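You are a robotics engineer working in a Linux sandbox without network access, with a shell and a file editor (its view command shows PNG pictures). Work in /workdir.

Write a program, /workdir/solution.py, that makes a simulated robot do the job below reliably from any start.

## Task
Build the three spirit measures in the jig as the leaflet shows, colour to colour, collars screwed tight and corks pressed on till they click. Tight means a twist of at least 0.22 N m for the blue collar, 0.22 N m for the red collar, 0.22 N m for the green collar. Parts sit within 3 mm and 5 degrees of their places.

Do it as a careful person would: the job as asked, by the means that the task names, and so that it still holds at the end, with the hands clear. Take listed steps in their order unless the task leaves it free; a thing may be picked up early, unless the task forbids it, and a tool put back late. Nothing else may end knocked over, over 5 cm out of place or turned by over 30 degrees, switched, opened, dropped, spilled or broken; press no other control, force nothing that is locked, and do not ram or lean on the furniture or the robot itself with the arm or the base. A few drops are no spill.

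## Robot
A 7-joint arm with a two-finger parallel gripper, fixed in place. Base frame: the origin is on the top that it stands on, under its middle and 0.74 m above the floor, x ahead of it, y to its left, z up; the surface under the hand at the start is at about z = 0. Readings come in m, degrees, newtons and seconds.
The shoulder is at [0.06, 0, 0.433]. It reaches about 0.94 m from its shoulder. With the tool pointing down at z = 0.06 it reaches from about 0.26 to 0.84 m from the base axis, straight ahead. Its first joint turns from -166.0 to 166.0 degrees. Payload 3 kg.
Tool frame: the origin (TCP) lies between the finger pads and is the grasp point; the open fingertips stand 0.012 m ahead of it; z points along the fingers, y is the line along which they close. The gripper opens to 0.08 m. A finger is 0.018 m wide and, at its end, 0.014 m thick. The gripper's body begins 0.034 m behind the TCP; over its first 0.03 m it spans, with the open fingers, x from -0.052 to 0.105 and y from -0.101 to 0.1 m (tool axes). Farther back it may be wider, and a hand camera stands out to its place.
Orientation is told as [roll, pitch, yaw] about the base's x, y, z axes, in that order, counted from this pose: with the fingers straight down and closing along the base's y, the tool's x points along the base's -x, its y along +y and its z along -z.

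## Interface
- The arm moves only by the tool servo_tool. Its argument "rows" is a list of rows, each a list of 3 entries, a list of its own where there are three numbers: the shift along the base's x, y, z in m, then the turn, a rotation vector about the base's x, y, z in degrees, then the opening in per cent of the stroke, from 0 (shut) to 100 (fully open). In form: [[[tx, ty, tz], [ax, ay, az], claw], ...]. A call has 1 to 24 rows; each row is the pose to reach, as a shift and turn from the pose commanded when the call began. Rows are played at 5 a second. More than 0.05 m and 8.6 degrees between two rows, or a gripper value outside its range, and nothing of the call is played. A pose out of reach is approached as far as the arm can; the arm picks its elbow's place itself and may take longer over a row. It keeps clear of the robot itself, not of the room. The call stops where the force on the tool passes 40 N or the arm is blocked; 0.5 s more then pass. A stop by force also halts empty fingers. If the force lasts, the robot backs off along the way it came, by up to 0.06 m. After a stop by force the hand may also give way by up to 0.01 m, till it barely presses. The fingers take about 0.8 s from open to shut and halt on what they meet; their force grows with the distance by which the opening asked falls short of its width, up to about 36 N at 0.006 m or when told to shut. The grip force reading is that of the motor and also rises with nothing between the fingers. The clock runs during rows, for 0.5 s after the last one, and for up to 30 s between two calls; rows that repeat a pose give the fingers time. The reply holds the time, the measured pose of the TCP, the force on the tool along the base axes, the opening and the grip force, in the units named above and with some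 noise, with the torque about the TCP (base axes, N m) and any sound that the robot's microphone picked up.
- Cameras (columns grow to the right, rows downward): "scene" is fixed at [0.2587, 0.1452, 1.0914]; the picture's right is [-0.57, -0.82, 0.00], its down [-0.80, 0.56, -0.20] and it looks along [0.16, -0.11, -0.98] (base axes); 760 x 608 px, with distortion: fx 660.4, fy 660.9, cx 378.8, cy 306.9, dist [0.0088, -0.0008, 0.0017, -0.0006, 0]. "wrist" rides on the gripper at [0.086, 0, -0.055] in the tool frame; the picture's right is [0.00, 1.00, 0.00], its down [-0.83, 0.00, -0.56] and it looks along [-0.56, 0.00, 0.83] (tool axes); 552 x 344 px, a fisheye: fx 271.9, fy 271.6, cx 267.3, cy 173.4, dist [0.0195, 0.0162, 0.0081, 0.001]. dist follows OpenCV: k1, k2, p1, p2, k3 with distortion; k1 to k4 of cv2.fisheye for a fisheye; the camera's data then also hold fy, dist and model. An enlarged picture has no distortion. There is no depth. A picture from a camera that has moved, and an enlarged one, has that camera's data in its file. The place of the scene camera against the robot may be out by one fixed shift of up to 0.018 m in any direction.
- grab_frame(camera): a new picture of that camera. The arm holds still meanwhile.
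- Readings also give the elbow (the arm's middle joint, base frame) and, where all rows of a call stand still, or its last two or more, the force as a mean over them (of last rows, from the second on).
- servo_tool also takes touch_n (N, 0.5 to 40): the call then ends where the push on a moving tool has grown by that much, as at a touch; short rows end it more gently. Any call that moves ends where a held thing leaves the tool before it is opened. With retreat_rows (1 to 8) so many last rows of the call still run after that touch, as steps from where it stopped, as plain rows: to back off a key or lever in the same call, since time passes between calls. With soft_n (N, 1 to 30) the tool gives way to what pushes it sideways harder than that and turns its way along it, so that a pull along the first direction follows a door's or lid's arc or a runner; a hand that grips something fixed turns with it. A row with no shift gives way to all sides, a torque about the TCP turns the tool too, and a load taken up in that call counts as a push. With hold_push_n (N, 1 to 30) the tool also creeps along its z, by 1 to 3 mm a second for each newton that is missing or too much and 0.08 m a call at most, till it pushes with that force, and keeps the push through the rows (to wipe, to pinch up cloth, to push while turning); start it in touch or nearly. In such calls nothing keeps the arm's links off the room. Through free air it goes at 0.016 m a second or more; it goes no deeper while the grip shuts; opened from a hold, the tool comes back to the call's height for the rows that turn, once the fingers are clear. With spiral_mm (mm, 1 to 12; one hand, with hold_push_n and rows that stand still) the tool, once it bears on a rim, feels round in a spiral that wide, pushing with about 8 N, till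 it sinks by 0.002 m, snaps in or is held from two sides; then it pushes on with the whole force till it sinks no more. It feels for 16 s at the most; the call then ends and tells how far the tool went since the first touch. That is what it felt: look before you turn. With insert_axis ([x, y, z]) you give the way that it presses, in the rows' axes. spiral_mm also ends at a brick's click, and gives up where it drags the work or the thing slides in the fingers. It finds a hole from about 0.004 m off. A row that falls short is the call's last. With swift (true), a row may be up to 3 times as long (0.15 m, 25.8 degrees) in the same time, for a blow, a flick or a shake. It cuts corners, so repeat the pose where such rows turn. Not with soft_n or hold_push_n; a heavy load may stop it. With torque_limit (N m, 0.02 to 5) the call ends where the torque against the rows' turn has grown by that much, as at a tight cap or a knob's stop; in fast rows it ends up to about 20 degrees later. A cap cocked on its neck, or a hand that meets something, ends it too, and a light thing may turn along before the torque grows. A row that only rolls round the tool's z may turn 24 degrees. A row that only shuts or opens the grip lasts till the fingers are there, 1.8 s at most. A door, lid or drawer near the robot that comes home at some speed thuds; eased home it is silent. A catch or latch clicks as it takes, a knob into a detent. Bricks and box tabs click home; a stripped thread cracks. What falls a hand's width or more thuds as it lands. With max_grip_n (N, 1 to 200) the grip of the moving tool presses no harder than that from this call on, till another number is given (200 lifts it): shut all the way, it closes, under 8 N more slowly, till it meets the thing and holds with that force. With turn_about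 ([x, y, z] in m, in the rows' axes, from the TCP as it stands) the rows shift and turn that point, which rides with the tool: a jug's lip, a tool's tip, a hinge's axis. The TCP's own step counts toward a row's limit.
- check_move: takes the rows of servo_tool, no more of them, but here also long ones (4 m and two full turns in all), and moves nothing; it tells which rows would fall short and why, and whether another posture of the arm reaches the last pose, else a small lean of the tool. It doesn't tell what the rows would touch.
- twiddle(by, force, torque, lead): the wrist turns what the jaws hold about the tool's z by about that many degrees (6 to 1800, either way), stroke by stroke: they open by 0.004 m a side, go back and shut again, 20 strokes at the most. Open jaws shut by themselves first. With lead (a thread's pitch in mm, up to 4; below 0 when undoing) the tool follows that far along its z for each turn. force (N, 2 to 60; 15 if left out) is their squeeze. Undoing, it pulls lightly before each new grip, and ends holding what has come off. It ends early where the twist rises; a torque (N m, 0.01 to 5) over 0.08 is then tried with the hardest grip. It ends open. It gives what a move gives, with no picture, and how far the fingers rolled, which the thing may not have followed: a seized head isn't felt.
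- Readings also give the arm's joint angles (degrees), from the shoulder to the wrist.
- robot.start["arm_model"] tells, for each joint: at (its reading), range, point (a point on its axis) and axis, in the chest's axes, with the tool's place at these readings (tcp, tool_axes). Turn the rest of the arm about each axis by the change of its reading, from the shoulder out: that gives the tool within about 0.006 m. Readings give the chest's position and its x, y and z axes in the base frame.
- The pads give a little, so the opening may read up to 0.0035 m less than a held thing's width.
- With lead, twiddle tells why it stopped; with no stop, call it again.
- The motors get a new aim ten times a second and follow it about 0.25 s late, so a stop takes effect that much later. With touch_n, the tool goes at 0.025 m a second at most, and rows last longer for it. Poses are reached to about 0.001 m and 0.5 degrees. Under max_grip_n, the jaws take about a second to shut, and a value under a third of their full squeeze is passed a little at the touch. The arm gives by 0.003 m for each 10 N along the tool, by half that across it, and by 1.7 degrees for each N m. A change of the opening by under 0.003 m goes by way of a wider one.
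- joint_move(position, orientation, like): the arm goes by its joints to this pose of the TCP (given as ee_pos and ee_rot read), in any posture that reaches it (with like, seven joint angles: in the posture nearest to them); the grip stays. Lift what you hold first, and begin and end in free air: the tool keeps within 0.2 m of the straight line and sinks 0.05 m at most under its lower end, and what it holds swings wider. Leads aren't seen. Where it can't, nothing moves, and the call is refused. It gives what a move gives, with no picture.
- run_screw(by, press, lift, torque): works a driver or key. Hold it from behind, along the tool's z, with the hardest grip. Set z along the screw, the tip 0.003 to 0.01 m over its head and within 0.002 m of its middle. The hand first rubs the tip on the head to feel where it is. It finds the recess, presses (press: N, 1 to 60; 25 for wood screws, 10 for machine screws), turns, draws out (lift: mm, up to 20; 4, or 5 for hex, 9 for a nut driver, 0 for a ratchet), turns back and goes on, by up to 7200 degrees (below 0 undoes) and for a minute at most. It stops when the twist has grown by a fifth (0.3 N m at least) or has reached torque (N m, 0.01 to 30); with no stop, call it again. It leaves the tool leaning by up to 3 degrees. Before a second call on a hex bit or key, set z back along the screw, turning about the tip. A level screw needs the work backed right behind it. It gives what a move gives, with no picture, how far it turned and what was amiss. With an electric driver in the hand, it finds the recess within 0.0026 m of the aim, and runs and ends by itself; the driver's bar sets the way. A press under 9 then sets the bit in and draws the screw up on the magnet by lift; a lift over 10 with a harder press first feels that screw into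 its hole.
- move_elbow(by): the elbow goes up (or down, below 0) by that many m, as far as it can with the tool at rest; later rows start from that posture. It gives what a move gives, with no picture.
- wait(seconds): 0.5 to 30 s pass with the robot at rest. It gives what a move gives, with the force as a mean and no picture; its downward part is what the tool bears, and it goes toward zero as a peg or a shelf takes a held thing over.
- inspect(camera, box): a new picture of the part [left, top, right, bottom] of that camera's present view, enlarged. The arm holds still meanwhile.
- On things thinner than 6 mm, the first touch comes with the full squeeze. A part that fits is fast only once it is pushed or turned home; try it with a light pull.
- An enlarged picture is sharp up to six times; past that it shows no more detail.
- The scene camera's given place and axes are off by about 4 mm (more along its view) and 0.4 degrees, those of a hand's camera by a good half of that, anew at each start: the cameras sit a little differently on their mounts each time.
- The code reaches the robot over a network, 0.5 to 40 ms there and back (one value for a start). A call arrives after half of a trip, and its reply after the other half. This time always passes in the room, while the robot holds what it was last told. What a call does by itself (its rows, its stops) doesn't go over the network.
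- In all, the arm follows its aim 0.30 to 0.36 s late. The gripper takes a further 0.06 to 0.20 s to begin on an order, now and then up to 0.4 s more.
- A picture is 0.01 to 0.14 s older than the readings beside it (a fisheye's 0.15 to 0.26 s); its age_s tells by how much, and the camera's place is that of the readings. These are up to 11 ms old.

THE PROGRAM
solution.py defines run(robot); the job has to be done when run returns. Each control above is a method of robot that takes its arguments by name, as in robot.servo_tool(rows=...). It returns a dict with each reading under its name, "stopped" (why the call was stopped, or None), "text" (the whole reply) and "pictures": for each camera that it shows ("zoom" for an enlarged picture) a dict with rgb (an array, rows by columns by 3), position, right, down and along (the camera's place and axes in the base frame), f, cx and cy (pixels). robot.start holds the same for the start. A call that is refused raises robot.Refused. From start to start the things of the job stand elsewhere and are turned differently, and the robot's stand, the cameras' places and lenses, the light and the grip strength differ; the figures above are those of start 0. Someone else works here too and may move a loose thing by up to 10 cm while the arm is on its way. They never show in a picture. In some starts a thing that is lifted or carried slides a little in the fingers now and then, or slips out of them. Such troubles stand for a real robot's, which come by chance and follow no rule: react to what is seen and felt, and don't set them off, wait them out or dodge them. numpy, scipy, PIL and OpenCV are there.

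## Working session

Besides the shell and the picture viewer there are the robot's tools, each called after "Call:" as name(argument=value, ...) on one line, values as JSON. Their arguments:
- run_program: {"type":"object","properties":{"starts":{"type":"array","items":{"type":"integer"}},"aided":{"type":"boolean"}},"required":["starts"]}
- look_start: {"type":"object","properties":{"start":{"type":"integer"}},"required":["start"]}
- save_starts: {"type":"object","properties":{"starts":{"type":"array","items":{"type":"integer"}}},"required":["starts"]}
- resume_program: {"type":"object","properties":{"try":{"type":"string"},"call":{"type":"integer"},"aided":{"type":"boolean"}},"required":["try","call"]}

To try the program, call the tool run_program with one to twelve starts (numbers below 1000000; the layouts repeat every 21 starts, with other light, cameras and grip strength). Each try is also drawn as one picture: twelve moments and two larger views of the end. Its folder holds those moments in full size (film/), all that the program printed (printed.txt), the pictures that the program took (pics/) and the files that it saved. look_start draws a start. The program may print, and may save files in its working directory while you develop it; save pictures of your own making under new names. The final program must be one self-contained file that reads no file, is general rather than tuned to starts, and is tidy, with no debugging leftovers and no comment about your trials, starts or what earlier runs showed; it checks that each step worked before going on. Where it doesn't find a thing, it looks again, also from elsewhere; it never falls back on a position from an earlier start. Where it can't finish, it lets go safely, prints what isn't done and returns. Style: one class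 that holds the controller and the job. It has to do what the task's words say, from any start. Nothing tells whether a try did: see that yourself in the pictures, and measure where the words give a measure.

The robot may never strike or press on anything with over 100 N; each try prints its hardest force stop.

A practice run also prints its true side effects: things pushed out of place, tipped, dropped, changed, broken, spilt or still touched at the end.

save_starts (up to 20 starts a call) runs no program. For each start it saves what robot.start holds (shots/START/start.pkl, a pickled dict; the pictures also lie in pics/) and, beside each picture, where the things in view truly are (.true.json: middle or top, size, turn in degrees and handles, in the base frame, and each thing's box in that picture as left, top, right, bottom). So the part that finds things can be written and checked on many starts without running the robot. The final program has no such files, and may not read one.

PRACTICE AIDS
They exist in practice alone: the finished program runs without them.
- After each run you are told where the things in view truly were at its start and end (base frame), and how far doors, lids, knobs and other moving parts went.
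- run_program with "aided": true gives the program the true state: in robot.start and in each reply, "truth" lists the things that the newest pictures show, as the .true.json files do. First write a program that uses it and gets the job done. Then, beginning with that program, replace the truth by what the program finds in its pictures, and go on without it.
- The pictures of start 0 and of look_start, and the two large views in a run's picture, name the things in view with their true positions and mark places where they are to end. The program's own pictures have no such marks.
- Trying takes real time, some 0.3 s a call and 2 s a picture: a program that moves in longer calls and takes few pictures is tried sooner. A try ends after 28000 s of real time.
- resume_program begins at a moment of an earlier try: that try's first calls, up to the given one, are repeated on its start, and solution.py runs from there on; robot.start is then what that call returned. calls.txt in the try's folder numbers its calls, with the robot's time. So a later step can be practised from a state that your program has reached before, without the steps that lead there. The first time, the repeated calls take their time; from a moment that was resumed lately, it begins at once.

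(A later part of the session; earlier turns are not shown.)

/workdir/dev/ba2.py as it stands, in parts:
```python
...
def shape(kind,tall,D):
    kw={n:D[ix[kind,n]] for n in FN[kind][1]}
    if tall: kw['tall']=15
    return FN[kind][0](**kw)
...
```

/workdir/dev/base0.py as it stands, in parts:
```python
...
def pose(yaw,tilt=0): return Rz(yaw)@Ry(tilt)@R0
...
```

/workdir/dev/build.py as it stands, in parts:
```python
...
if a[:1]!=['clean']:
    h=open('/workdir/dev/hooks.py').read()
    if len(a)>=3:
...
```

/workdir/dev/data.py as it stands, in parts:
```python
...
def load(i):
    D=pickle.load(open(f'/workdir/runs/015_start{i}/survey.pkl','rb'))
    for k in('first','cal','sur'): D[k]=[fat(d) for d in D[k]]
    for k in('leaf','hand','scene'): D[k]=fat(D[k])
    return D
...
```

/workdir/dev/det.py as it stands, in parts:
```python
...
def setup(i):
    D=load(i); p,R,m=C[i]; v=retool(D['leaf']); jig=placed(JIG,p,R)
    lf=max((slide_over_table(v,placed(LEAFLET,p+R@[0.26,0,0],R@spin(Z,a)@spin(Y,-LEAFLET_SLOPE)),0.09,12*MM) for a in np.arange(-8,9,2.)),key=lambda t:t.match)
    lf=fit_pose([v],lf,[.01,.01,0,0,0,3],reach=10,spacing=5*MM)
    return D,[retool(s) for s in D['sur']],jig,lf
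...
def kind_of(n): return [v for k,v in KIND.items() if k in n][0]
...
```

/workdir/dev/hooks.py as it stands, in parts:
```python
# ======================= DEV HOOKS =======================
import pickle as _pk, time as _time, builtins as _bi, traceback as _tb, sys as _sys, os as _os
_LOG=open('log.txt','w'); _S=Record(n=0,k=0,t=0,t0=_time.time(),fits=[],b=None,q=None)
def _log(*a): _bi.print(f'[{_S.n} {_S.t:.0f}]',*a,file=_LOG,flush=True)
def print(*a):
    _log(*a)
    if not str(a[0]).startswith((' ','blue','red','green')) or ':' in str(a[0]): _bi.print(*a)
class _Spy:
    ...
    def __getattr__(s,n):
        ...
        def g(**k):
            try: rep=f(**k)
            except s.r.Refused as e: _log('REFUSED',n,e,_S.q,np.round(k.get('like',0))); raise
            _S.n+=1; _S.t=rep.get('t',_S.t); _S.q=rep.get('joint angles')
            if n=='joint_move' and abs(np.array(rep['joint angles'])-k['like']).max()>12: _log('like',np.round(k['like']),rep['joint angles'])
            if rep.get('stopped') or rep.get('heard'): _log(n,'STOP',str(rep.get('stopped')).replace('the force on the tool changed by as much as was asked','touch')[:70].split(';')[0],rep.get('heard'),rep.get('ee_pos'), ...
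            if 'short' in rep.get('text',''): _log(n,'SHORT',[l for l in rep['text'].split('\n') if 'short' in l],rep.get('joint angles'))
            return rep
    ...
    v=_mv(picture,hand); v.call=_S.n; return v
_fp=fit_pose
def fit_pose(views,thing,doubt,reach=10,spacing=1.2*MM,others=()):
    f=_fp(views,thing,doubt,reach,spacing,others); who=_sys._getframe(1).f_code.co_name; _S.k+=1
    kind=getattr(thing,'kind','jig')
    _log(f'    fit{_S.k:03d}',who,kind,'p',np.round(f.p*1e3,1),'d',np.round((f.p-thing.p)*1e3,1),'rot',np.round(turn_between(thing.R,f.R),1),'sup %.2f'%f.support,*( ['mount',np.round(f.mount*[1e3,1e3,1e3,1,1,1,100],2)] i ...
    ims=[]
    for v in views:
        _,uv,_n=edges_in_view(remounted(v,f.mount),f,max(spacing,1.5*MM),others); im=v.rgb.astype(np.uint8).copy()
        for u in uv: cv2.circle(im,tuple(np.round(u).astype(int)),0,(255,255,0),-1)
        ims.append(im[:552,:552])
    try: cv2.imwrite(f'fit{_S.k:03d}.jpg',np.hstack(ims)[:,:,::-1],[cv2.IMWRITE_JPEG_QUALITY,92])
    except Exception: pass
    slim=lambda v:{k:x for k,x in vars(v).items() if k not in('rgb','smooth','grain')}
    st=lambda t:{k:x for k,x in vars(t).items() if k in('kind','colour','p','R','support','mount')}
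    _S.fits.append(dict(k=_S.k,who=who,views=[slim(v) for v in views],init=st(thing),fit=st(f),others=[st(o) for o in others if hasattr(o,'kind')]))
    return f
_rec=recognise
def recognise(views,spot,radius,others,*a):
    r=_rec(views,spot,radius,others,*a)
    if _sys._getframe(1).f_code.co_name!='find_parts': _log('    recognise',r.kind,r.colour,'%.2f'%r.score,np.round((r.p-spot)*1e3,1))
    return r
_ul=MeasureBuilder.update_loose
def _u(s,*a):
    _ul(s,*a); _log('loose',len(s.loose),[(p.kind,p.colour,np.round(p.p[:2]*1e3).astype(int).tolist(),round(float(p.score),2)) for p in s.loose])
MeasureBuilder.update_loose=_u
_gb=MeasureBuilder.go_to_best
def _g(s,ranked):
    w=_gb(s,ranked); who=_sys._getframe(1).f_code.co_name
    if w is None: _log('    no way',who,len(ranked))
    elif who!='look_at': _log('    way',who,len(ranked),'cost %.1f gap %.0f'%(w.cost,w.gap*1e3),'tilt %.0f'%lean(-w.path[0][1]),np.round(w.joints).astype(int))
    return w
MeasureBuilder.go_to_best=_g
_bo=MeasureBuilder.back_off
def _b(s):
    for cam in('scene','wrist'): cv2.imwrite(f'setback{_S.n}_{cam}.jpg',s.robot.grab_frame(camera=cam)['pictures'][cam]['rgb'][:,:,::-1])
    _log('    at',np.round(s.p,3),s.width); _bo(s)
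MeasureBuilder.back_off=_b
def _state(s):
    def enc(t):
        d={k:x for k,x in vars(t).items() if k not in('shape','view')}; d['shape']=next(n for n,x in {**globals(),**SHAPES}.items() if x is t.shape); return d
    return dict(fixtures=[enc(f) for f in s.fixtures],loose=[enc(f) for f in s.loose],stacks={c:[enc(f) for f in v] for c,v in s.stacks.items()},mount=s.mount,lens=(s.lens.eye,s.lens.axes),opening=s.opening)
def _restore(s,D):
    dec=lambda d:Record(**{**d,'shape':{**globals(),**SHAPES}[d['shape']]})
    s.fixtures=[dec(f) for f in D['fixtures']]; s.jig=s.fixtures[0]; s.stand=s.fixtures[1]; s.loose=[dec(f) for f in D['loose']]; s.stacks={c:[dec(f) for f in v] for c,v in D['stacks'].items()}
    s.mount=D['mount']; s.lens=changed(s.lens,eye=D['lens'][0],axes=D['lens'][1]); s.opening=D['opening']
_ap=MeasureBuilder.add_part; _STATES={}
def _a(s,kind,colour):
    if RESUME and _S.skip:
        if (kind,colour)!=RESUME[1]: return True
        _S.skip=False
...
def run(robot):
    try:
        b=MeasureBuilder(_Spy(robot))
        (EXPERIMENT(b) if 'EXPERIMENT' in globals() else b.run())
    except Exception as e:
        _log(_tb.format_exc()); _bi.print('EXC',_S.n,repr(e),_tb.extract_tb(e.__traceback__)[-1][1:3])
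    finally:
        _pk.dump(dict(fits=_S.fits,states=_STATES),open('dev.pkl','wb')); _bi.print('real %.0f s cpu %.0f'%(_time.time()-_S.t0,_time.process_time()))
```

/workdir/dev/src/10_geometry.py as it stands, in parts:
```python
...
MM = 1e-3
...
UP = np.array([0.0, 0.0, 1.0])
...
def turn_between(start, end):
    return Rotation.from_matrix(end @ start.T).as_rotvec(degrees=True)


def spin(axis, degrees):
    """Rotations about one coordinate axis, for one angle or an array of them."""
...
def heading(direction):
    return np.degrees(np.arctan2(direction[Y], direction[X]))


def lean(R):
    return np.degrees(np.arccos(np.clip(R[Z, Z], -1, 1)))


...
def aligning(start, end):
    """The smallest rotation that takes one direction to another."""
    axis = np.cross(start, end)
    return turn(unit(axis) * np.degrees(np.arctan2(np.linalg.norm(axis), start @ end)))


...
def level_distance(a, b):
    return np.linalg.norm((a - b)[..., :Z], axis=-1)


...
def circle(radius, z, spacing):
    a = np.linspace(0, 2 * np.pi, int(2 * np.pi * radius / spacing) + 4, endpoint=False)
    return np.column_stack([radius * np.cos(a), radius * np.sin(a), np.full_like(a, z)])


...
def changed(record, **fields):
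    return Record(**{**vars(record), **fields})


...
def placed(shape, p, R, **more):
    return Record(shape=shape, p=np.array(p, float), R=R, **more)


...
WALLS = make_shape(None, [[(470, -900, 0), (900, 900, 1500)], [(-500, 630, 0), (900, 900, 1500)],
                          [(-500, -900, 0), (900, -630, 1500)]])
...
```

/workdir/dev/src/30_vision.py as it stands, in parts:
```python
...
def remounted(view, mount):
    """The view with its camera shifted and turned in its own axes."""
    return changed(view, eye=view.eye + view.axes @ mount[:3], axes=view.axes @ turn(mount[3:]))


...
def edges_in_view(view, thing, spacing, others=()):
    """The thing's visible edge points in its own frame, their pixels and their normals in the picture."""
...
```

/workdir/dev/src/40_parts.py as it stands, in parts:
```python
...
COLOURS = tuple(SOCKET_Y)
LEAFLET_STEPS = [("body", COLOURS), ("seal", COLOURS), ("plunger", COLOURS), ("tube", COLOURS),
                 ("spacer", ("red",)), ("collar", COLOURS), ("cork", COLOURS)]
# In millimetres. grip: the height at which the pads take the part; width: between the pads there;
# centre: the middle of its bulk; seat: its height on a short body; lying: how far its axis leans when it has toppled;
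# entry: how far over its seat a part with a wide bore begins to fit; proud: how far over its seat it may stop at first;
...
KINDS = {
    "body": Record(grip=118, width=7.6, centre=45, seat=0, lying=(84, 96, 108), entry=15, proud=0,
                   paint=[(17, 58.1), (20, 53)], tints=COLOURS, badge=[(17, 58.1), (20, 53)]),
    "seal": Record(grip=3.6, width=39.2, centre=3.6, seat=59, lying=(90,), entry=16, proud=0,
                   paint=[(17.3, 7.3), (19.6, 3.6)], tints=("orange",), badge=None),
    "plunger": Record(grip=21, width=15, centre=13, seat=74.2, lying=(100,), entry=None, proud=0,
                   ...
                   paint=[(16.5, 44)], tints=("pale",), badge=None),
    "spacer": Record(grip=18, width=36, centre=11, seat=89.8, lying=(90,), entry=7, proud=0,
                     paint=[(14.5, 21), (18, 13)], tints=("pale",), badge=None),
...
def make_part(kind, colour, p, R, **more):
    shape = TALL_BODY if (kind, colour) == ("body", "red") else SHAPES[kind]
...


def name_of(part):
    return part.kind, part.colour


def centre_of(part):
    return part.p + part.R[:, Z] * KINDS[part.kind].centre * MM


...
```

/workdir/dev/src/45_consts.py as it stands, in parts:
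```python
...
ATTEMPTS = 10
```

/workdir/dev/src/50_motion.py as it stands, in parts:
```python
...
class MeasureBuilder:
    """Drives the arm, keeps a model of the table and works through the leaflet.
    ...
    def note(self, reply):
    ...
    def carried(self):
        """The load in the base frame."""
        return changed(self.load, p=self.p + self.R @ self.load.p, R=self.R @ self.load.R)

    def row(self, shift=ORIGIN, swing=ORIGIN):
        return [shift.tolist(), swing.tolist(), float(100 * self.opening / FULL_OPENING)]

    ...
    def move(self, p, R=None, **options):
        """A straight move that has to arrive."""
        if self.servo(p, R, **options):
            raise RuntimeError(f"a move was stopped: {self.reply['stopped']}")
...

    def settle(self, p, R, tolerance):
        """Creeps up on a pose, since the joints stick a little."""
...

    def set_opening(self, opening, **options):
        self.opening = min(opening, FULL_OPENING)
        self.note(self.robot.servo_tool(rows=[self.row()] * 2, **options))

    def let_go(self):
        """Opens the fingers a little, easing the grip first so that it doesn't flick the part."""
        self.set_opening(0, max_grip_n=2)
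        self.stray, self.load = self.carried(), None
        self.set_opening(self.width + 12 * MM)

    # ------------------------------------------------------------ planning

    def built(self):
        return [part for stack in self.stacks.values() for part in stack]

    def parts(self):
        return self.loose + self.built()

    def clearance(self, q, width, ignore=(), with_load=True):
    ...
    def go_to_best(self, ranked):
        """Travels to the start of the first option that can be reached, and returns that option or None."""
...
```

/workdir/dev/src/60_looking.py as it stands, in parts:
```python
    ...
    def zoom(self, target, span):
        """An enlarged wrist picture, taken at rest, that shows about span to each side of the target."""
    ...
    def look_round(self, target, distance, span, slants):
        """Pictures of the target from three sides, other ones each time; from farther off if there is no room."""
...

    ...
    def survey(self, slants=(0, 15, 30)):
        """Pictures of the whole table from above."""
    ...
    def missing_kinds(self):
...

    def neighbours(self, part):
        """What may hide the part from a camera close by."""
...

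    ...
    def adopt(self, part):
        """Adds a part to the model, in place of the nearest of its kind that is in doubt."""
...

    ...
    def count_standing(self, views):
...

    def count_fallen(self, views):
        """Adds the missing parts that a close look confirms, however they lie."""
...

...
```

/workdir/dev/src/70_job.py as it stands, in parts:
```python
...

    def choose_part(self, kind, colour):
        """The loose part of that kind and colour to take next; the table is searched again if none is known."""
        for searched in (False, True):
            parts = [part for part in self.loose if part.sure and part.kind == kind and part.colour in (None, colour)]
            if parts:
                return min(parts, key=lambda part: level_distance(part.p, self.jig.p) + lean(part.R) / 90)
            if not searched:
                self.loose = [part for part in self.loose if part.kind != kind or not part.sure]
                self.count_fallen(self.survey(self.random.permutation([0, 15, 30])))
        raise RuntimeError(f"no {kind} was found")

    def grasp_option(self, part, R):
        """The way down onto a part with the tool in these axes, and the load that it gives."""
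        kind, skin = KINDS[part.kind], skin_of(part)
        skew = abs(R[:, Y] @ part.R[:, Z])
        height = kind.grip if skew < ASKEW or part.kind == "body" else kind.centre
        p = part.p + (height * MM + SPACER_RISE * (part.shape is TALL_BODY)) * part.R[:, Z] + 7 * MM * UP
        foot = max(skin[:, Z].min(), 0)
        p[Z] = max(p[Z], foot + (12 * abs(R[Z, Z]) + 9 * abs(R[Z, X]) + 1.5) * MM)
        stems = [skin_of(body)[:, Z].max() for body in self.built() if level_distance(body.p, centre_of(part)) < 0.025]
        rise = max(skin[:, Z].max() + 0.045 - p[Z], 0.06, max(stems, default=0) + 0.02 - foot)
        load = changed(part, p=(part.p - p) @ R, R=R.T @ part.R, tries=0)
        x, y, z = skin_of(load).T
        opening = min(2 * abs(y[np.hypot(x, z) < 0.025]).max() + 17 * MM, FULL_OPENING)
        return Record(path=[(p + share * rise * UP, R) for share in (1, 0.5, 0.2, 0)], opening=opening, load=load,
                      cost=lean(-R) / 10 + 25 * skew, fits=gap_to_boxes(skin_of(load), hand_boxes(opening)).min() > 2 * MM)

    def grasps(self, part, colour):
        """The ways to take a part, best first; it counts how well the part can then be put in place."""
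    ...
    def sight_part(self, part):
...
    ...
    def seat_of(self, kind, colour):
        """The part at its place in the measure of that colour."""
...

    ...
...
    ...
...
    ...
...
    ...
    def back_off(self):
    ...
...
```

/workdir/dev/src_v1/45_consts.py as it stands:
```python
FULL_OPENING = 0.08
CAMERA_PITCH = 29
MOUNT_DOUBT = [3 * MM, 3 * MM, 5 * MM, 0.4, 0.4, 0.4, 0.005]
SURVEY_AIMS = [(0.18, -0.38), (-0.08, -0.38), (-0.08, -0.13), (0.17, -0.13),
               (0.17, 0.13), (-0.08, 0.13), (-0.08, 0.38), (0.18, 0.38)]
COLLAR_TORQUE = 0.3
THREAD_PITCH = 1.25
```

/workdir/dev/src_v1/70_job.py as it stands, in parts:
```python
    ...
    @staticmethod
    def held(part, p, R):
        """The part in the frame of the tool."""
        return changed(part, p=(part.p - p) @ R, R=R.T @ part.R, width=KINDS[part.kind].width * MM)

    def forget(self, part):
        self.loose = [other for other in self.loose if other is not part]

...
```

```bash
                    onward = ways[0].cost if ways else 25 + uprightings(option.load)[0].cost
                ranked.append(changed(option, cost=option.cost + onward))
            if min((option.cost for option in ranked), default=np.inf) < 4 + abs(tilt) / 10:
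                break
        return by_cost(ranked)

    def sight_part(self, part):
        """Corrects the place of a standing part by a close picture; it becomes the stray if it isn't there."""
        view = self.zoom(part.p + UP * min(part.shape.height, 0.1) / 2, 0.04 + part.shape.height / 4)
        others = self.neighbours(part)
        seen = recognise([view], part.p, 0.014, others)
        fit = fit_pose([view], seen, [2 * MM, 2 * MM, 0, 0, 0, 3 * (seen.kind == "body")], 8, others=others)
        if name_of(seen) != name_of(part) or seen.score < 0.35 or fit.support < 0.35:
            self.stray, part.sure = part, False
            raise RuntimeError(f"the {part.kind} is not where it was")
        part.p, part.R = fit.p, fit.R

    def fetch(self, kind, colour):
        part = self.choose_part(kind, colour)
        way = self.go_to_best(self.grasps(part, colour))
        if way is None:
            self.stray, part.sure = part, False
            raise RuntimeError(f"there is no way to the {kind}")
        self.set_opening(way.opening, max_grip_n=FULL_GRIP)
        if not part.studied:
            self.sight_part(part)
        way = self.grasp_option(part, way.path[0][1])
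        (above, R), (p, _) = way.path[0], way.path[-1]
        if np.linalg.norm(above - self.p) > 3 * MM:
            self.move(above, R)
        self.stray, part.sure = part, False
        self.move(p + UP * MM, R, touch_n=10)
        self.settle(p, R, 0.8 * MM)
        self.set_opening(0)
        self.forget(part)
        self.stray, self.load = None, squeezed(changed(way.load, p=(part.p - self.p) @ self.R, R=self.R.T @ part.R))
        self.move(above, R)

    # ------------------------------------------------------------ putting in place

    def seat_of(self, kind, colour):
        """The part at its place in the measure of that colour."""
        if kind == "body":
            return make_part(kind, colour, self.on_table(0, SOCKET_Y[colour] * MM, JIG_FLOOR), self.jig.R)
        body = self.stacks[colour][0]
        height = KINDS[kind].seat * MM + SPACER_RISE * (colour == "red" and kind in ("collar", "cork"))
        return make_part(kind, colour, body.p + height * body.R[:, Z], body.R)

    def placement(self, load, colour, yaw):
        """The way from above the measure down to the seat, or as far as the stem lets the hand go."""
        seat = self.seat_of(load.kind, colour)
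        R = seat.R @ spin(Z, yaw) @ load.R.T
        seated, axis, rise, fall = seat.p - R @ load.p, seat.R[:, Z], 0.045, 0
        for body in self.stacks[colour][:1]:
            tip = body.p + body.shape.height * axis
            rise = tip[Z] - seat.p[Z] + 0.02
            lifts = np.arange(0, rise, 0.5 * MM)
            stem = np.linspace(tip, tip - 0.07 * axis, 15) - seated - lifts[:, None, None] * axis
            fall = lifts[gap_to_boxes(stem @ R, hand_boxes(0)[:6]).min(axis=1) < 3 * MM].max(initial=0)
        return Record(path=[(seated + lift * axis, R) for lift in np.linspace(rise, fall, 4)], seated=seated, yaw=yaw,
                      fall=fall, opening=(KINDS[load.kind].width + 12) * MM, cost=fall / FALL_SCALE)

    def placements(self, load, colour):
        """The ways to bring a load upright onto its seat, best first; none if it is held too far askew."""
        if abs(load.R[Y, Z]) > ASKEW or lean(-load.R) > 65:
            return []
        yaws = range(0, 360, 180 if load.kind == "body" else 10)
        square = -heading(load.R.T[:, Y]) + 90 if load.kind != "body" else 0
        return self.rank([self.placement(load, colour, square + yaw) for yaw in yaws], self.stacks[colour])

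    def measure_load(self, view):
        """Corrects the load's pose in the fingers, in case it has slid; tells whether it has slid far."""
        view = changed(view, eye=(view.eye - self.p) @ self.R, axes=self.R.T @ view.axes,
                       hand=(ORIGIN, UPRIGHT, self.width))
        before = self.load
        fit = fit_pose([view], before, [2 * MM, 0.5 * MM, 2 * MM, 1, 3, 3 * (before.kind == "body")], 25)
        if fit.support < 0.5:
            fit = max(fit, search_pose([view], before, 30, (9 * MM, 0, 9 * MM)), key=lambda fit: fit.support)
        if fit.support < 0.35:
            raise RuntimeError(f"the {fit.kind} was not made out in the fingers")
        self.load = fit
        return np.linalg.norm(fit.p - before.p) > 8 * MM or np.linalg.norm(turn_between(before.R, fit.R)) > 5

    def measure_body(self, view, colour):
        """Corrects the pose of a body, which has some play in its socket."""
        stack = self.stacks[colour]
        others = self.neighbours(stack[0]) + ([self.carried()] if self.load else [])
        fit = fit_pose([view], stack[0], [0.7 * MM, 0.7 * MM, 0, 0.4, 0.4, 1], 8, others=others)
        if fit.support > 0.4:
            stack[0] = fit

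    def deliver(self, colour):
        """Carries the load to its measure and lets it down onto its seat, or else sets it down to take it anew."""
        name, kind = self.load.kind, KINDS[self.load.kind]
        self.load.tries += 1
        way = self.go_to_best(self.placements(self.load, colour)) if self.load.tries <= 3 else None
        if way is None:
            return self.set_down()
        view = self.zoom(centre_of(self.carried()), 0.075) if name == "body" else self.zoom(self.p - 0.055 * UP, 0.065)
        if self.measure_load(view):
            return self.deliver(colour)
        if name != "body":
            self.measure_body(view, colour)
        way = self.placement(self.load, colour, way.yaw)
        (above, R), (low, _) = way.path[0], way.path[-1]
        axis = unit(above - way.seated)
        entry = above - 0.016 * axis if kind.entry is None else way.seated + max(kind.entry * MM, way.fall) * axis
        caught = self.servo(entry, R, touch_n=8)
        if not caught:
            self.settle(entry, R, 0.5 * MM)
            if (entry - low)[Z] > MM:
                overshoot, push = (5 * MM, 18) if name == "cork" else (2 * MM * (way.fall == 0), 5)
                self.servo(low - overshoot * axis, R, 5 * MM, touch_n=push)
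        if caught or (self.p - low)[Z] > (kind.proud + 3) * MM:
            self.move(above, R)
            raise RuntimeError(f"the {name} caught on its way down")
        self.let_go()
        self.move(above, R)
        self.note_if_seated(self.glance_at(self.seat_of(name, colour)), colour)

    def set_down(self):
        """Stands the load on a free spot of the table, as nearly upright as the hand allows."""
        spots = table_grid(np.arange(-0.16, 0.25, 0.04), np.arange(-0.44, 0.45, 0.04)).reshape(-1, 3)
        spots = spots @ self.jig.R.T + self.jig.p
        room = np.min([gap_to(spots, fixture) for fixture in self.fixtures]
                      + [level_distance(spots, centre_of(part)) - part.shape.radius for part in self.parts()], axis=0)
        merit = np.minimum(room, 0.13) - 0.3 * abs(level_distance(spots, SHOULDER) - 0.45)
        options = []
        for pose in uprightings(self.load)[:3]:
            for spot in spots[np.argsort(-merit)[:6]]:
                for yaw in range(0, 360, 30):
                    p, R = spot + pose.height * UP, tool_axes(yaw, pose.tilt)
                    options.append(changed(pose, path=[(p + 0.06 * UP, R), (p, R)], opening=FULL_OPENING))
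        way = self.go_to_best(self.rank(options))
        if way is None:
            raise RuntimeError(f"there is no room to set the {self.load.kind} down")
        (above, R), (p, _) = way.path
        self.servo(p, R, touch_n=3)
        self.let_go()
        self.set_opening(self.width + 20 * MM)
        self.move(above, R)

    # ------------------------------------------------------------ checking and fastening

    def glance_at(self, seat):
        """The part on a seat as a picture from the present pose shows it."""
        view = self.zoom(centre_of(seat), 0.03 + seat.shape.height / 3)
        others = [other for other in self.neighbours(seat) if level_distance(other.p, seat.p) > MM or other.kind != seat.kind]
        doubt = [MM, MM, 2 * MM, 2, 2, 3] if seat.kind == "body" else [0.7 * MM, 0.7 * MM, 3 * MM, 4, 4, 0]
        return fit_pose([view], seat, doubt, 16, others=others)

    def note_if_seated(self, fit, colour):
        """Takes the stray onto the stack if the fit shows it at its place."""
        seat = self.seat_of(fit.kind, colour)
        if fit.support > 0.5 and sits_on(fit, seat, KINDS[fit.kind].proud * MM):
            self.stacks[colour].append(changed(seat, p=np.r_[fit.p[:Z], seat.p[Z]]) if fit.kind == "body" else seat)
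            self.stray = None

    def trace(self, colour):
        """Finds the stray: on its seat, hanging over it, near its last place, or anywhere on the table."""
        stray, seat = self.stray, self.seat_of(self.stray.kind, colour)
        if level_distance(centre_of(stray), seat.p) < 0.05:
            views = self.look_round(centre_of(seat) + 0.015 * UP, 0.2, 0.05 + seat.shape.height / 3, (50, 35))
            guess = changed(seat, p=seat.p + 0.012 * UP)
            fit = search_pose(views, guess, 15 if seat.kind == "body" else 40, (5 * MM, 5 * MM, 16 * MM), self.neighbours(seat))
            self.note_if_seated(fit, colour)
            if self.stray and fit.support > 0.5:
                self.adopt(changed(fit, studied=True))
        if self.stray and stray.kind in self.missing_kinds():
            self.count_fallen(self.look_round(centre_of(stray) * [1, 1, 0], 0.42, 0.2, (15, 0, 30)))
        if self.stray and stray.kind in self.missing_kinds():
            self.count_fallen(self.survey(self.random.permutation([0, 15, 30])))
        if self.stray and stray.kind in self.missing_kinds():
            raise RuntimeError(f"the {stray.kind} was not found again")
        self.stray = None

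    def poses_over(self, p, opening):
        return [Record(path=[(p + 0.05 * UP, tool_axes(yaw)), (p - 3 * MM * UP, tool_axes(yaw))], opening=opening,
                       cost=0, yaw=yaw) for yaw in range(0, 360, 10)]

    def tighten(self, colour):
        """Screws the collar down, with the longest strokes that there is room for, until the twist has twice risen."""
        stack = self.stacks[colour]
        p, opening = stack[-1].p + 15 * MM * UP, (KINDS["collar"].width + 12) * MM
        free = {pose.yaw: pose for pose in self.rank(self.poses_over(p, opening), stack) if pose.gap > 6 * MM}
        options = []
        for pose in free.values():
            stroke = next((angle for angle in range(0, 140, 10) if (pose.yaw - angle - 10) % 360 not in free), 140)
            stroke = min(stroke, int(JOINT_HIGH[6] - pose.joints[6]))
            if stroke >= 30:
                options.append(changed(pose, cost=pose.cost + 200 / stroke, stroke=stroke))
        way = self.go_to_best(by_cost(options))
        if way is None:
            raise RuntimeError("there is no room to turn the collar")
        (above, R), tight = way.path[0], 0
        self.set_opening(opening, max_grip_n=FULL_GRIP)
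        for _ in range(2200 // way.stroke):
            self.move(p, R)
            self.settle(p, R, 0.8 * MM)
            self.note(self.robot.twiddle(by=way.stroke, force=20, torque=COLLAR_TORQUE, lead=THREAD_PITCH))
            self.opening = self.width
            tight = tight + 1 if "rose to the torque" in self.reply["text"] else 0
            if tight == 2:
                return self.move(above)
        raise RuntimeError("the collar did not get tight")

    def press_cork(self, colour):
        """Presses the cork home with the tips of the shut fingers."""
        stack = self.stacks[colour]
        p = stack[-1].p + (stack[-1].shape.height + 12 * MM) * UP
        way = self.go_to_best(self.rank(self.poses_over(p, 0), stack))
        if way is None:
            raise RuntimeError("there is no room to press the cork")
        above, R = way.path[0]
        self.set_opening(0)
        self.move(p + 0.012 * UP, R)
        self.settle(p + 0.012 * UP, R, 0.8 * MM)
        self.servo(p - 8 * MM * UP, R, 4 * MM, touch_n=25)
        self.move(above, R)
        self.set_opening(0.05)

    def fasten(self, colour):
        """Tightens a collar, presses a cork that hasn't clicked yet, and looks whether they are then home."""
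        part = self.stacks[colour][-1]
        if part.kind == "collar":
            self.tighten(colour)
        elif part.kind == "cork" and not self.clicked:
            self.press_cork(colour)
        else:
            return
        if not (part.kind == "cork" and self.clicked or sits_on(self.glance_at(part), part)):
            raise RuntimeError(f"the {part.kind} is not home")

    # ------------------------------------------------------------ the job

    def advance(self, kind, colour):
        """Takes a part on from wherever it is now; tells whether it is then in place and fast."""
        def in_place():
            return any(part.kind == kind for part in self.stacks[colour])

        if not (self.load or self.stray or in_place()):
            self.fetch(kind, colour)
        if self.load:
            self.deliver(colour)
        if self.stray:
            self.trace(colour)
        if in_place():
            self.fasten(colour)
        return in_place()

    def back_off(self):
        if self.load is None:
            self.set_opening(self.width + 10 * MM)
        self.servo(self.p + 0.06 * UP)

    def persist(self, task, step):
        """Repeats a step until it tells that it is done, backing off after each setback."""
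        steps = [step]
        for _ in range(ATTEMPTS):
            try:
                return_value = [step() for step in steps][-1]
                steps = [step]
                if return_value:
                    return True
            except (RuntimeError, self.robot.Refused) as setback:
                print(f"{task}: {setback}")
                steps = [self.back_off, step]
        return False

    def add_part(self, kind, colour):
        self.clicked = False
        if self.persist(f"{colour} {kind}", lambda: self.advance(kind, colour)):
            return True
        if self.load:
            self.persist(f"setting the {kind} down", lambda: not self.load or self.set_down() or True)
        self.stray = None
        return False

    def run(self):
        undone = [(kind, colour) for kind, colours in LEAFLET_STEPS for colour in colours]
        stuck = set() if self.persist("taking stock", self.take_stock) else set(COLOURS)
        for kind, colour in list(undone):
            if colour not in stuck and not self.load and self.add_part(kind, colour):
                undone.remove((kind, colour))
            else:
                stuck.add(colour)
        self.servo(self.p + 0.05 * UP)
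        print("Not done: " + ", ".join(f"{colour} {kind}" for kind, colour in undone) if undone else "All three are built.")


def run(robot):
    MeasureBuilder(robot).run()
E
python - <<'E'
import re
p='/workdir/dev/src/40_parts.py'; s=open(p).read()
s=s.replace('''    return placed(shape, p, R, kind=kind, colour=colour if KINDS[kind].badge else None, **more)
''','''    part = placed(shape, p, R, kind=kind, colour=colour if KINDS[kind].badge else None, sure=True, studied=False)
    return changed(part, **more)
''')
s=s.replace('''def rest_poses(''','''def squeezed(load):
    """A load as the closing fingers leave it: midway between them and, unless far askew, square to them."""
    axis = load.R[:, Z]
    if abs(axis[Y]) < ASKEW:
        load = turned(load, aligning(axis, unit(axis * [1, 0, 1])) @ load.R)
    return changed(load, p=load.p - centre_of(load) * [0, 1, 0])


def uprightings(load):
    """Tilts and heights at which to let go of a load over the table, best first: nearly upright, with little to fall."""
    corners = np.array([end for box in hand_boxes(FULL_OPENING) for edge in box_edges(box) for end in edge])
    margins = np.where(corners[:, Z] > -25 * MM, 1.5 * MM, 8 * MM)
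    poses = []
    for tilt in range(-45, 101, 5):
        R = tool_axes(0, tilt)
        resting = -(skin_of(load) @ R[Z]).min()
        height = max(resting - MM, (margins - corners @ R[Z]).max(), 0.08 + TOOL_LENGTH * R[Z, Z])
        cost = (lean(R @ load.R) / 15) ** 2 + ((height - resting) / 0.01) ** 2
        poses.append(Record(tilt=tilt, height=height, cost=cost / 4))
    return by_cost(poses)


def sits_on(fit, seat, proud=0.0):
    """Whether a part is on its seat, or no more than proud above it."""
    swing = turn_between(seat.R, fit.R)
    square = fit.kind != "body" or abs((swing[Z] + 90) % 180 - 90) < 5
    level = np.degrees(np.arccos(min(fit.R[:, Z] @ seat.R[:, Z], 1))) < 4
    return square and level and level_distance(fit.p, seat.p) < 2.5 * MM and -3 * MM < (fit.p - seat.p)[Z] < proud + 2.2 * MM


def rest_poses(''')
s=s.replace("part = make_part(best.kind, colour, best.p, best.R, score=best.score, fallen=fallen)","part = make_part(best.kind, colour, best.p, best.R, score=best.score)")
s=s.replace("best.R[Z] @ part.R[Z] < 0 else best","best.R[:, Z] @ part.R[:, Z] < 0 else best")
s=s.replace("SPACER_RISE = 15 * MM\n","SPACER_RISE = 15 * MM\nASKEW = 0.3\n")
open(p,'w').write(s)
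p='/workdir/dev/src/10_geometry.py'; s=open(p).read()
s=s.replace('''def placed(shape''','''def by_cost(options):
    return sorted(options, key=lambda option: option.cost)


def placed(shape''')
open(p,'w').write(s)
E
cat > src/45_consts.py <<'E'
FULL_OPENING, FULL_GRIP = 0.08, 200
CAMERA_PITCH = 29
MOUNT_DOUBT = [3 * MM, 3 * MM, 5 * MM, 0.4, 0.4, 0.4]
SURVEY_AIMS = [(0.18, -0.38), (-0.08, -0.38), (-0.08, -0.13), (0.17, -0.13),
               (0.17, 0.13), (-0.08, 0.13), (-0.08, 0.38), (0.18, 0.38)]
SPOTS_ON_JIG = [(x, y, JIG_FLOOR if x else JIG_TOP) for x in (-0.05, 0, 0.045) for y in np.linspace(-0.14, 0.14, 7)]
GRASP_TILTS = (0, 12, -12, 22, -20, 32, 42, 52, 62, 75)
FALL_SCALE = 0.03
COLLAR_TORQUE = 0.3
THREAD_PITCH = 1.25
ATTEMPTS = 10


E
cat > t5.py <<'E'
from off import *
for run in ['020_start2','020_start4','020_start6','020_start7','020_start8']:
    s=builder(run,'seal','blue')
    for t in s.parts(): t.sure=True; t.studied=False
    s.mount=s.mount[:6]
    part=make_part('seal',None,[0.5,0,0],UPRIGHT)
    for colour in COLOURS:
        out=[]
        for tilt in (0,22,32,37,42,47,52):
            o=s.grasp_option(part,tool_axes(0,tilt)); t=time.time(); w=s.placements(o.load,colour)
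            out.append(f"{tilt}:{len(w)} "+(f"f{w[0].fall*1e3:.0f} g{w[0].gap*1e3:.0f} c{w[0].cost:.1f}" if w else ''))
        print(run[-6:],colour,' | '.join(out))
E
python t5.py
```

```text
start2 blue 0:27 f46 g37 c1.9 | 22:28 f40 g34 c1.7 | 32:19 f37 g28 c1.6 | 37:18 f34 g31 c1.6 | 42:18 f0 g36 c0.5 | 47:18 f0 g35 c0.5 | 52:19 f0 g26 c0.5
start2 red 0:36 f60 g28 c2.5 | 22:36 f56 g26 c2.2 | 32:30 f52 g15 c2.5 | 37:20 f49 g13 c2.8 | 42:1 f0 g5 c4.0 | 47:1 f0 g7 c3.0 | 52:1 f4 g9 c2.2
start2 green 0:27 f46 g38 c3.4 | 22:21 f40 g15 c2.2 | 32:13 f37 g48 c2.6 | 37:8 f34 g32 c1.7 | 42:9 f0 g19 c0.4 | 47:9 f0 g23 c0.4 | 52:8 f0 g26 c0.4
start4 blue 0:24 f46 g25 c3.8 | 22:6 f40 g9 c6.1 | 32:5 f37 g10 c3.9 | 37:7 f34 g7 c6.0 | 42:1 f0 g3 c5.0 | 47:1 f0 g2 c5.0 | 52:1 f0 g2 c5.0
start4 red 0:36 f60 g28 c5.1 | 22:8 f56 g19 c3.4 | 32:13 f52 g14 c3.1 | 37:8 f49 g12 c3.2 | 42:1 f0 g4 c6.1 | 47:1 f0 g6 c3.3 | 52:1 f4 g9 c2.3
start4 green 0:27 f46 g36 c3.4 | 22:22 f40 g36 c1.7 | 32:16 f37 g29 c1.5 | 37:16 f34 g33 c1.4 | 42:17 f0 g44 c0.2 | 47:16 f0 g44 c0.2 | 52:15 f0 g44 c0.2
start6 blue 0:27 f46 g37 c2.0 | 22:28 f40 g49 c1.7 | 32:19 f37 g43 c1.6 | 37:17 f34 g47 c1.5 | 42:17 f0 g34 c0.4 | 47:16 f0 g34 c0.4 | 52:16 f0 g34 c0.4
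start6 red 0:36 f60 g40 c4.4 | 22:27 f56 g23 c2.8 | 32:19 f52 g16 c2.4 | 37:13 f49 g11 c3.2 | 42:1 f0 g4 c4.2 | 47:1 f0 g6 c3.3 | 52:1 f4 g9 c2.4
start6 green 0:27 f46 g28 c3.7 | 22:9 f40 g28 c2.6 | 32:7 f37 g30 c2.8 | 37:8 f34 g18 c1.8 | 42:8 f0 g21 c0.7 | 47:7 f0 g24 c0.3 | 52:8 f0 g28 c0.3
start7 blue 0:27 f46 g27 c2.1 | 22:28 f40 g42 c1.5 | 32:19 f37 g54 c1.4 | 37:18 f34 g53 c1.3 | 42:19 f0 g39 c0.2 | 47:19 f0 g40 c0.2 | 52:18 f0 g44 c0.2
start7 red 0:36 f60 g42 c4.5 | 22:26 f56 g19 c2.2 | 32:19 f52 g15 c2.7 | 37:14 f49 g13 c2.9 | 42:1 f0 g5 c3.5 | 47:1 f0 g7 c2.7 | 52:1 f4 g10 c1.8
start7 green 0:27 f46 g27 c3.6 | 22:9 f40 g21 c3.3 | 32:6 f37 g27 c2.7 | 37:6 f34 g31 c1.7 | 42:6 f0 g18 c0.5 | 47:7 f0 g22 c0.3 | 52:6 f0 g25 c0.3
start8 blue 0:27 f46 g37 c1.9 | 22:28 f40 g34 c1.7 | 32:19 f37 g28 c1.6 | 37:19 f34 g46 c1.6 | 42:18 f0 g34 c0.4 | 47:18 f0 g34 c0.5 | 52:18 f0 g26 c0.5
start8 red 0:36 f60 g28 c2.4 | 22:36 f56 g26 c2.2 | 32:29 f52 g15 c2.5 | 37:21 f49 g12 c2.9 | 42:1 f0 g4 c4.0 | 47:1 f0 g6 c3.2 | 52:1 f4 g9 c2.3
start8 green 0:27 f46 g26 c3.4 | 22:21 f40 g15 c2.2 | 32:13 f37 g48 c2.6 | 37:8 f34 g32 c1.7 | 42:8 f0 g19 c0.4 | 47:9 f0 g23 c0.4 | 52:8 f0 g25 c0.4
```

```bash
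cd /workdir/dev && python - <<'E'
def sub(p,*pairs):
    s=open(p).read()
    for a,b in pairs:
        assert s.count(a)==1,(p,a,s.count(a))
        s=s.replace(a,b)
    open(p,'w').write(s)
open('/workdir/dev/ed.py','w').write('''def sub(p,*pairs):
    p='/workdir/dev/'+p; s=open(p).read()
    for a,b in pairs:
        assert s.count(a)==1,(p,a,s.count(a))
        s=s.replace(a,b)
    open(p,'w').write(s)
def between(p,a,b,new):
    p='/workdir/dev/'+p; s=open(p).read(); i=s.index(a); j=s.index(b,i+1); open(p,'w').write(s[:i]+new+s[j:])
''')
from ed import sub,between
sub('src/40_parts.py',("seat=89.8","seat=104.8"),("seat: its height on a short body;","seat: its height on the body;"))
sub('src/45_consts.py',("(0, 12, -12, 22, -20, 32, 42, 52, 62, 75)","(0, 12, -12, 22, -20, 32, 46, 60)"),("FALL_SCALE = 0.03\n",""),("FULL_OPENING, FULL_GRIP = 0.08, 200","FULL_OPENING = 0.08\nFULL_GRIP, LIGHT_GRIP = 200, 2"))
between('src/50_motion.py','    def set_opening','    # ------------------------------------------------------------ planning','''    def set_opening(self, opening, grip=FULL_GRIP):
        self.opening = min(opening, FULL_OPENING)
        self.note(self.robot.servo_tool(rows=[self.row()] * 2, max_grip_n=grip))

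    def let_go(self):
        """Opens the fingers a little, easing the grip first so that it doesn't flick the part."""
        self.set_opening(0, LIGHT_GRIP)
        self.stray, self.load = self.carried(), None
        self.set_opening(self.width + 12 * MM, LIGHT_GRIP)

''')
between('src/70_job.py','    def choose_part','    def grasp_option','''    def parts_for(self, kind, colour):
        """The loose parts of that kind and colour, handiest first; the table is searched again if none is known."""
        for searched in (False, True):
            parts = [part for part in self.loose if part.sure and part.kind == kind and part.colour in (None, colour)]
            if parts:
                return sorted(parts, key=lambda part: level_distance(part.p, self.jig.p) - part.studied)
            if not searched:
                self.loose = [part for part in self.loose if part.kind != kind or not part.sure]
                self.count_fallen(self.survey(self.random.permutation([0, 15, 30])))
        raise RuntimeError(f"no {kind} was found")

''')
between('src/70_job.py','    def sight_part','    # ------------------------------------------------------------ putting in place','''    def sight_part(self, part):
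        """A standing part as a close picture shows it."""
        view = self.zoom(part.p + UP * min(part.shape.height, 0.1) / 2, 0.04 + part.shape.height / 4)
        others = self.neighbours(part)
        seen = recognise([view], part.p, 0.014, others)
        fit = fit_pose([view], seen, [2 * MM, 2 * MM, 0, 0, 0, 3 * (seen.kind == "body")], 8, others=others)
        if name_of(seen) != name_of(part) or seen.score < 0.35 or fit.support < 0.35:
            raise RuntimeError(f"the {part.kind} is not where it was")
        return fit

    def fetch(self, kind, colour):
        for part in self.parts_for(kind, colour):
            way = self.go_to_best(self.grasps(part, colour))
            if way is not None:
                self.set_opening(way.opening)
                return self.pick_up(part, way.path[0][1])
        raise RuntimeError(f"there is no way to the {kind}")

    def pick_up(self, part, R):
        self.forget(part)
        self.stray = part
        part = part if part.studied else self.sight_part(part)
        (above, _), *_, (p, _) = self.grasp_option(part, R).path
        if np.linalg.norm(above - self.p) > 3 * MM:
            self.move(above, R)
        self.move(p + UP * MM, R, touch_n=10)
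        self.settle(p, R, 0.8 * MM)
        self.set_opening(0)
        self.stray, self.load = None, squeezed(held(part, self.p, self.R))
        self.move(above, R)

''')
sub('src/70_job.py',("load = changed(part, p=(part.p - p) @ R, R=R.T @ part.R, tries=0)","load = held(part, p, R)"),
("return make_part(kind, colour, body.p + height * body.R[:, Z], body.R)","return make_part(kind, colour, body.p + height * body.R[:, Z], aligning(UP, body.R[:, Z]) @ self.jig.R)"),
("R = seat.R @ spin(Z, yaw) @ load.R.T","R = seat.R @ spin(Z, yaw if load.kind == \"body\" else yaw - heading(load.R[Y])) @ load.R.T"),
("cost=fall / FALL_SCALE)","cost=fall / (0.006 if kind.entry else 0.03))"),
("opening=(KINDS[load.kind].width + 12) * MM","opening=(kind.width + 12) * MM"),
("        seat = self.seat_of(load.kind, colour)\n        R =","        kind, seat = KINDS[load.kind], self.seat_of(load.kind, colour)\n        R ="),
("        square = -heading(load.R.T[:, Y]) + 90 if load.kind != \"body\" else 0\n",""),("square + yaw","yaw"),
("[2 * MM, 0.5 * MM, 2 * MM, 1, 3, 3 * (before.kind == \"body\")]","[2 * MM, 0.5 * MM, 2 * MM, 1, 3, 3 if before.kind == \"body\" else 0.5]"),
("max(kind.entry * MM, way.fall)","max((kind.entry + 3) * MM, way.fall)"),
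("        others = [other for other in self.neighbours(seat) if level_distance(other.p, seat.p) > MM or other.kind != seat.kind]\n",""),
("fit_pose([view], seat, doubt, 16, others=others)","fit_pose([view], seat, doubt, 16, others=self.neighbours(seat))"),
("self.set_opening(opening, max_grip_n=FULL_GRIP)","self.set_opening(opening)"))
sub('src/40_parts.py',("def squeezed(",'''def held(part, p, R):
    """The part in the frame of a tool at that pose."""
    return changed(part, p=(part.p - p) @ R, R=R.T @ part.R, tries=0)


def squeezed('''))
between('src/70_job.py','    def trace','    def poses_over','''    def search_measure(self, seat, colour):
        """Looks from several sides for the stray on its seat or hanging over it."""
        views = self.look_round(centre_of(seat) + 0.015 * UP, 0.2, 0.05 + seat.shape.height / 3, (50, 35))
        guess, spread = changed(seat, p=seat.p + 0.012 * UP), 15 if seat.kind == "body" else 40
        fit = search_pose(views, guess, spread, (5 * MM, 5 * MM, 16 * MM), self.neighbours(seat))
        self.note_if_seated(fit, colour)
        if self.stray and fit.support > 0.5:
            self.adopt(changed(fit, studied=True))

    def trace(self, colour):
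        """Finds the stray: at its measure, near its last place, or anywhere on the table."""
        kind, spot = self.stray.kind, centre_of(self.stray) * [1, 1, 0]
        seat = self.seat_of(kind, colour)
        if level_distance(spot, seat.p) < 0.05:
            self.search_measure(seat, colour)
        if kind in self.missing_kinds():
            self.count_fallen(self.look_round(spot, 0.42, 0.2, (15, 0, 30)))
        if kind in self.missing_kinds():
            self.count_fallen(self.survey(self.random.permutation([0, 15, 30])))
        if kind in self.missing_kinds():
            raise RuntimeError(f"the {kind} was not found again")
        self.stray = None

''')
between('src/70_job.py','    def persist','def run(robot)','''    def persist(self, task, step):
        """Repeats a step until it tells that it is done, backing off after each setback."""
        troubled = False
        for _ in range(ATTEMPTS):
            try:
                if troubled:
                    self.back_off()
                troubled = False
                if step():
                    return True
            except (RuntimeError, self.robot.Refused) as setback:
                print(f"{task}: {setback}")
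                troubled = True
        return False

    def clear_hand(self):
        """Leaves the hand empty and away from the work."""
        self.back_off()
        if self.load:
            self.set_down()
        self.stray = None
        return True

    def add_part(self, kind, colour):
        self.clicked = False
        return self.persist(f"{colour} {kind}", lambda: self.advance(kind, colour))

    def run(self):
        """Follows the leaflet; a measure that can't be taken further is left, and the others go on."""
        going = set(COLOURS) if self.persist("taking stock", self.take_stock) else set()
        undone = []
        for kind, colours in LEAFLET_STEPS:
            for colour in colours:
                if colour in going and not self.add_part(kind, colour):
                    going = going - {colour} if self.persist("letting go", self.clear_hand) else set()
                if colour not in going:
                    undone.append(f"{colour} {kind}")
        self.persist("letting go", self.clear_hand)
        print("Not done: " + ", ".join(undone) if undone else "The three measures are built.")


''')
between('hooks.py',"_rec=recognise","_gb=MeasureBuilder.go_to_best",'''_rec=recognise
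def recognise(views,spot,radius,others,*a):
    r=_rec(views,spot,radius,others,*a)
    if _sys._getframe(1).f_code.co_name=='sight_part': _log('    recognise',r.kind,r.colour,'%.2f'%r.score,np.round((r.p-spot)*1e3,1))
    return r
_slim=lambda v:{k:x for k,x in vars(v).items() if k not in('rgb','smooth','grain')}
_st=lambda t:{k:x for k,x in vars(t).items() if k in('kind','colour','p','R','support','mount','score','sure','studied')}
_desc=lambda p:f"{p.kind} {p.colour or ''} {np.round(centre_of(p)*1e3).astype(int).tolist()} lean {lean(p.R):.0f}"
_sp=search_pose
def search_pose(views,part,spread,reach,others=()):
    t=_time.process_time(); f=_sp(views,part,spread,reach,others); who=_sys._getframe(1).f_code.co_name
    _keep(views,part,f,others,who,1.5*MM); _log('    search_pose',who,len(views),_desc(f),'sup %.2f'%f.support,'%.0fs'%(_time.process_time()-t)); _truth(f); return f
def _truth(f):
    for T in _S.truth:
        if np.linalg.norm(np.array(T['centre'])-centre_of(f))<0.04: _log('      truth',T['name'],T['centre'],'yaw',T.get('yaw'),'tilt',T.get('tilt'))
_ca=MeasureBuilder.candidates
def _c(s,views,fallen):
    t=_time.process_time(); before=_state(s); r=_ca(s,views,fallen); _S.cands.append(dict(views=[_slim(v) for v in views],fallen=fallen,state=before,truth=_S.truth))
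    _log('    candidates',len(views),s.missing_kinds(),len(r),[_desc(p)+' %.2f'%p.score for p in r[:4 if fallen else 0]],'lowest',[round(float(p.score),2) for p in r[16:22]],'unsure',[_desc(p) for p in s.loose if not p.sure],'%.0fs'%(_time.process_time()-t)); return r
MeasureBuilder.candidates=_c
_ts=MeasureBuilder.take_stock
def _t(s):
    r=_ts(s); _log('loose',len(s.loose),[(p.kind,p.colour,np.round(p.p[:2]*1e3).astype(int).tolist(),round(float(p.score),2)) for p in s.loose]); return r
MeasureBuilder.take_stock=_t
_lg=MeasureBuilder.let_go
def _l(s):
    _log('  let go',_desc(s.carried()),'force',s.reply['contact_force'],'w',s.width); _lg(s)
MeasureBuilder.let_go=_l
_tw=MeasureBuilder.tighten
def _w(s,c):
    n=_S.turned; r=_tw(s,c); _log('  turned',_S.turned-n); return r
MeasureBuilder.tighten=_w
''')
between('hooks.py',"_fp=fit_pose","_rec=recognise",'''_fp=fit_pose
def _keep(views,thing,f,others,who,spacing):
    _S.k+=1; kind=getattr(thing,'kind','jig'); m=getattr(f,'mount',np.zeros(6))
    _log(f'    fit{_S.k:03d}',who,kind,'p',np.round(f.p*1e3,1),'d',np.round((f.p-thing.p)*1e3,1),'rot',np.round(turn_between(thing.R,f.R),1),'sup %.2f'%f.support,*( ['mount',np.round(m*[1e3,1e3,1e3,1,1,1],2)] if m.any() else []))
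    ims=[]
    for v in views:
        _,uv,_n=edges_in_view(remounted(v,m),f,max(spacing,1.5*MM),others); im=v.rgb.astype(np.uint8).copy()
        for u in uv: cv2.circle(im,tuple(np.round(u).astype(int)),0,(255,255,0),-1)
        ims.append(im[:552,:552])
    try: cv2.imwrite(f'fit{_S.k:03d}.jpg',np.hstack(ims)[:,:,::-1],[cv2.IMWRITE_JPEG_QUALITY,92])
    except Exception: pass
    _S.fits.append(dict(k=_S.k,who=who,views=[_slim(v) for v in views],init=_st(thing),fit=_st(f),others=[_st(o) for o in others if hasattr(o,'kind')],truth=_S.truth))
def fit_pose(views,thing,doubt,reach=10,spacing=1.2*MM,others=()):
    f=_fp(views,thing,doubt,reach,spacing,others); who=_sys._getframe(1).f_code.co_name
    if who not in('search_pose','<listcomp>'): _keep(views,thing,f,others,who,spacing)
    return f
''')
sub('hooks.py',("fits=[],b=None","fits=[],cands=[],truth=[],turned=0,b=None"),("dict(fits=_S.fits,states=_STATES)","dict(fits=_S.fits,states=_STATES,cands=_S.cands)"),
("            if 'short' in rep","            if rep.get('truth'): _S.truth=rep['truth'] if isinstance(rep['truth'],list) else rep['truth'].get('things',[])\n            if n=='twiddle':\n                _S.turned+=k['by']\n                if 'rose' in rep['text']: _log('  twiddle',[l for l in rep['text'].split('\\n') if 'rose' in l][0][:200],rep.get('ee_pos'))\n            if 'short' in rep"),
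("    _log('    at',np.round(s.p,3),s.width); _bo(s)","    _log('    at',np.round(s.p,3),s.width); _bo(s)"),
("for cam in('scene','wrist'): cv2","for cam in('wrist',): cv2"),
("'tilt %.0f'%lean(-w.path[0][1])","'tilt %.0f'%lean(-w.path[0][1]),'fall %.0f'%(getattr(w,'fall',0)*1e3)"),
("if k not in('shape','view')","if k not in('shape','view','second')"),
("s.mount=D['mount'];","s.mount=D['mount'][:6]; [(vars(p).setdefault('sure',True),vars(p).setdefault('studied',False)) for p in s.parts()];"),
("    if not str(a[0]).startswith((' ','blue','red','green')) or ':' in str(a[0]): _bi.print(*a)","    _bi.print(*[str(x)[:110] for x in a])"),
("import pickle as _pk","np.set_printoptions(suppress=True)\nimport pickle as _pk"))
sub('off.py',("s.mount=D['mount'];","s.mount=D['mount'][:6]; s.stray=None; [(vars(p).setdefault('sure',True),vars(p).setdefault('studied',False)) for p in s.parts()];"))
E
cat > det3.py <<'E'
from det import *
exec(compile(src,'all','exec'))
from collections import Counter
for i in map(int,sys.argv[1:]):
    t=time.time(); D,V,jig,lf=setup(i); t1=time.time()
    s=MeasureBuilder.__new__(MeasureBuilder); s.jig=jig; s.stand=stand; s.fixtures=[jig,stand,placed(WALLS,jig.p,jig.R),lf]; s.loose=[]; s.stacks={}
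    s.count_standing(V); n1=len(s.loose); t2=time.time(); s.count_standing(V); P=s.loose; bad=[];err=[]
    for T in D['truth']:
        p=min(P,key=lambda p:np.linalg.norm(p.p[:2]-T['centre'][:2])); d=np.linalg.norm(p.p[:2]-T['centre'][:2]); err.append(d)
        if d>0.012 or p.kind!=kind_of(T['name']) or (p.colour and p.colour not in T['name']): bad.append((T['name'],p.kind,p.colour,round(d,3)))
        if p.kind=='body':
            e=(heading(p.R[:,0])-T['yaw'])%180-90
            if abs(e)>6: bad.append(('yaw',round(e)))
    need=Counter((k,c if KINDS[k].badge else None) for k,cs in LEAFLET_STEPS for c in cs); got=Counter((p.kind,p.colour) for p in P)
    print(i,n1,len(P),round(t2-t1,1),round(time.time()-t2,1),'maxerr',round(max(err)*1e3,1),bad,'missing',dict(need-got),'extra',dict(got-need),'unsure',[p.kind for p in P if not p.sure],'lowest',[(p.kind,round(float(p.score),2)) for p in P[-3:]])
E
python build.py; (python det3.py 0 1 2 3 4 > /tmp/a.txt 2>&1 & python det3.py 5 6 7 8 9 > /tmp/b.txt 2>&1; wait); cat /tmp/a.txt /tmp/b.txt
```

```text
0 19 19 22.8 5.9 maxerr 3.6 [] missing {} extra {} unsure [] lowest [('tube', 0.66), ('tube', 0.66), ('tube', 0.65)]
1 19 19 19.5 6.1 maxerr 3.1 [] missing {} extra {} unsure [] lowest [('tube', 0.67), ('plunger', 0.6), ('tube', 0.57)]
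2 19 19 20.2 6.3 maxerr 2.1 [] missing {} extra {} unsure [] lowest [('cork', 0.61), ('tube', 0.57), ('tube', 0.52)]
3 19 19 18.3 5.5 maxerr 3.1 [] missing {} extra {} unsure [] lowest [('plunger', 0.71), ('tube', 0.7), ('tube', 0.69)]
4 19 19 25.3 5.5 maxerr 5.9 [] missing {} extra {} unsure [] lowest [('tube', 0.7), ('tube', 0.68), ('tube', 0.67)]
5 19 19 19.8 6.1 maxerr 3.2 [] missing {} extra {} unsure [] lowest [('tube', 0.71), ('tube', 0.65), ('tube', 0.58)]
6 19 19 20.6 5.9 maxerr 2.7 [] missing {('cork', 'green'): 1} extra {('cork', 'red'): 1} unsure [] lowest [('tube', 0.67), ('tube', 0.63), ('tube', 0.61)]
7 19 19 21.5 5.2 maxerr 10.5 [('blue cork', 'cork', 'red', np.float64(0.005))] missing {('cork', 'blue'): 1} extra {('cork', 'red'): 1} unsure [] lowest [('tube', 0.66), ('cork', 0.64), ('tube', 0.57)]
8 19 19 20.0 5.5 maxerr 5.3 [] missing {} extra {} unsure [] lowest [('tube', 0.66), ('tube', 0.61), ('tube', 0.54)]
9 19 19 17.9 6.2 maxerr 3.2 [] missing {} extra {} unsure [] lowest [('tube', 0.66), ('tube', 0.64), ('tube', 0.6)]
```

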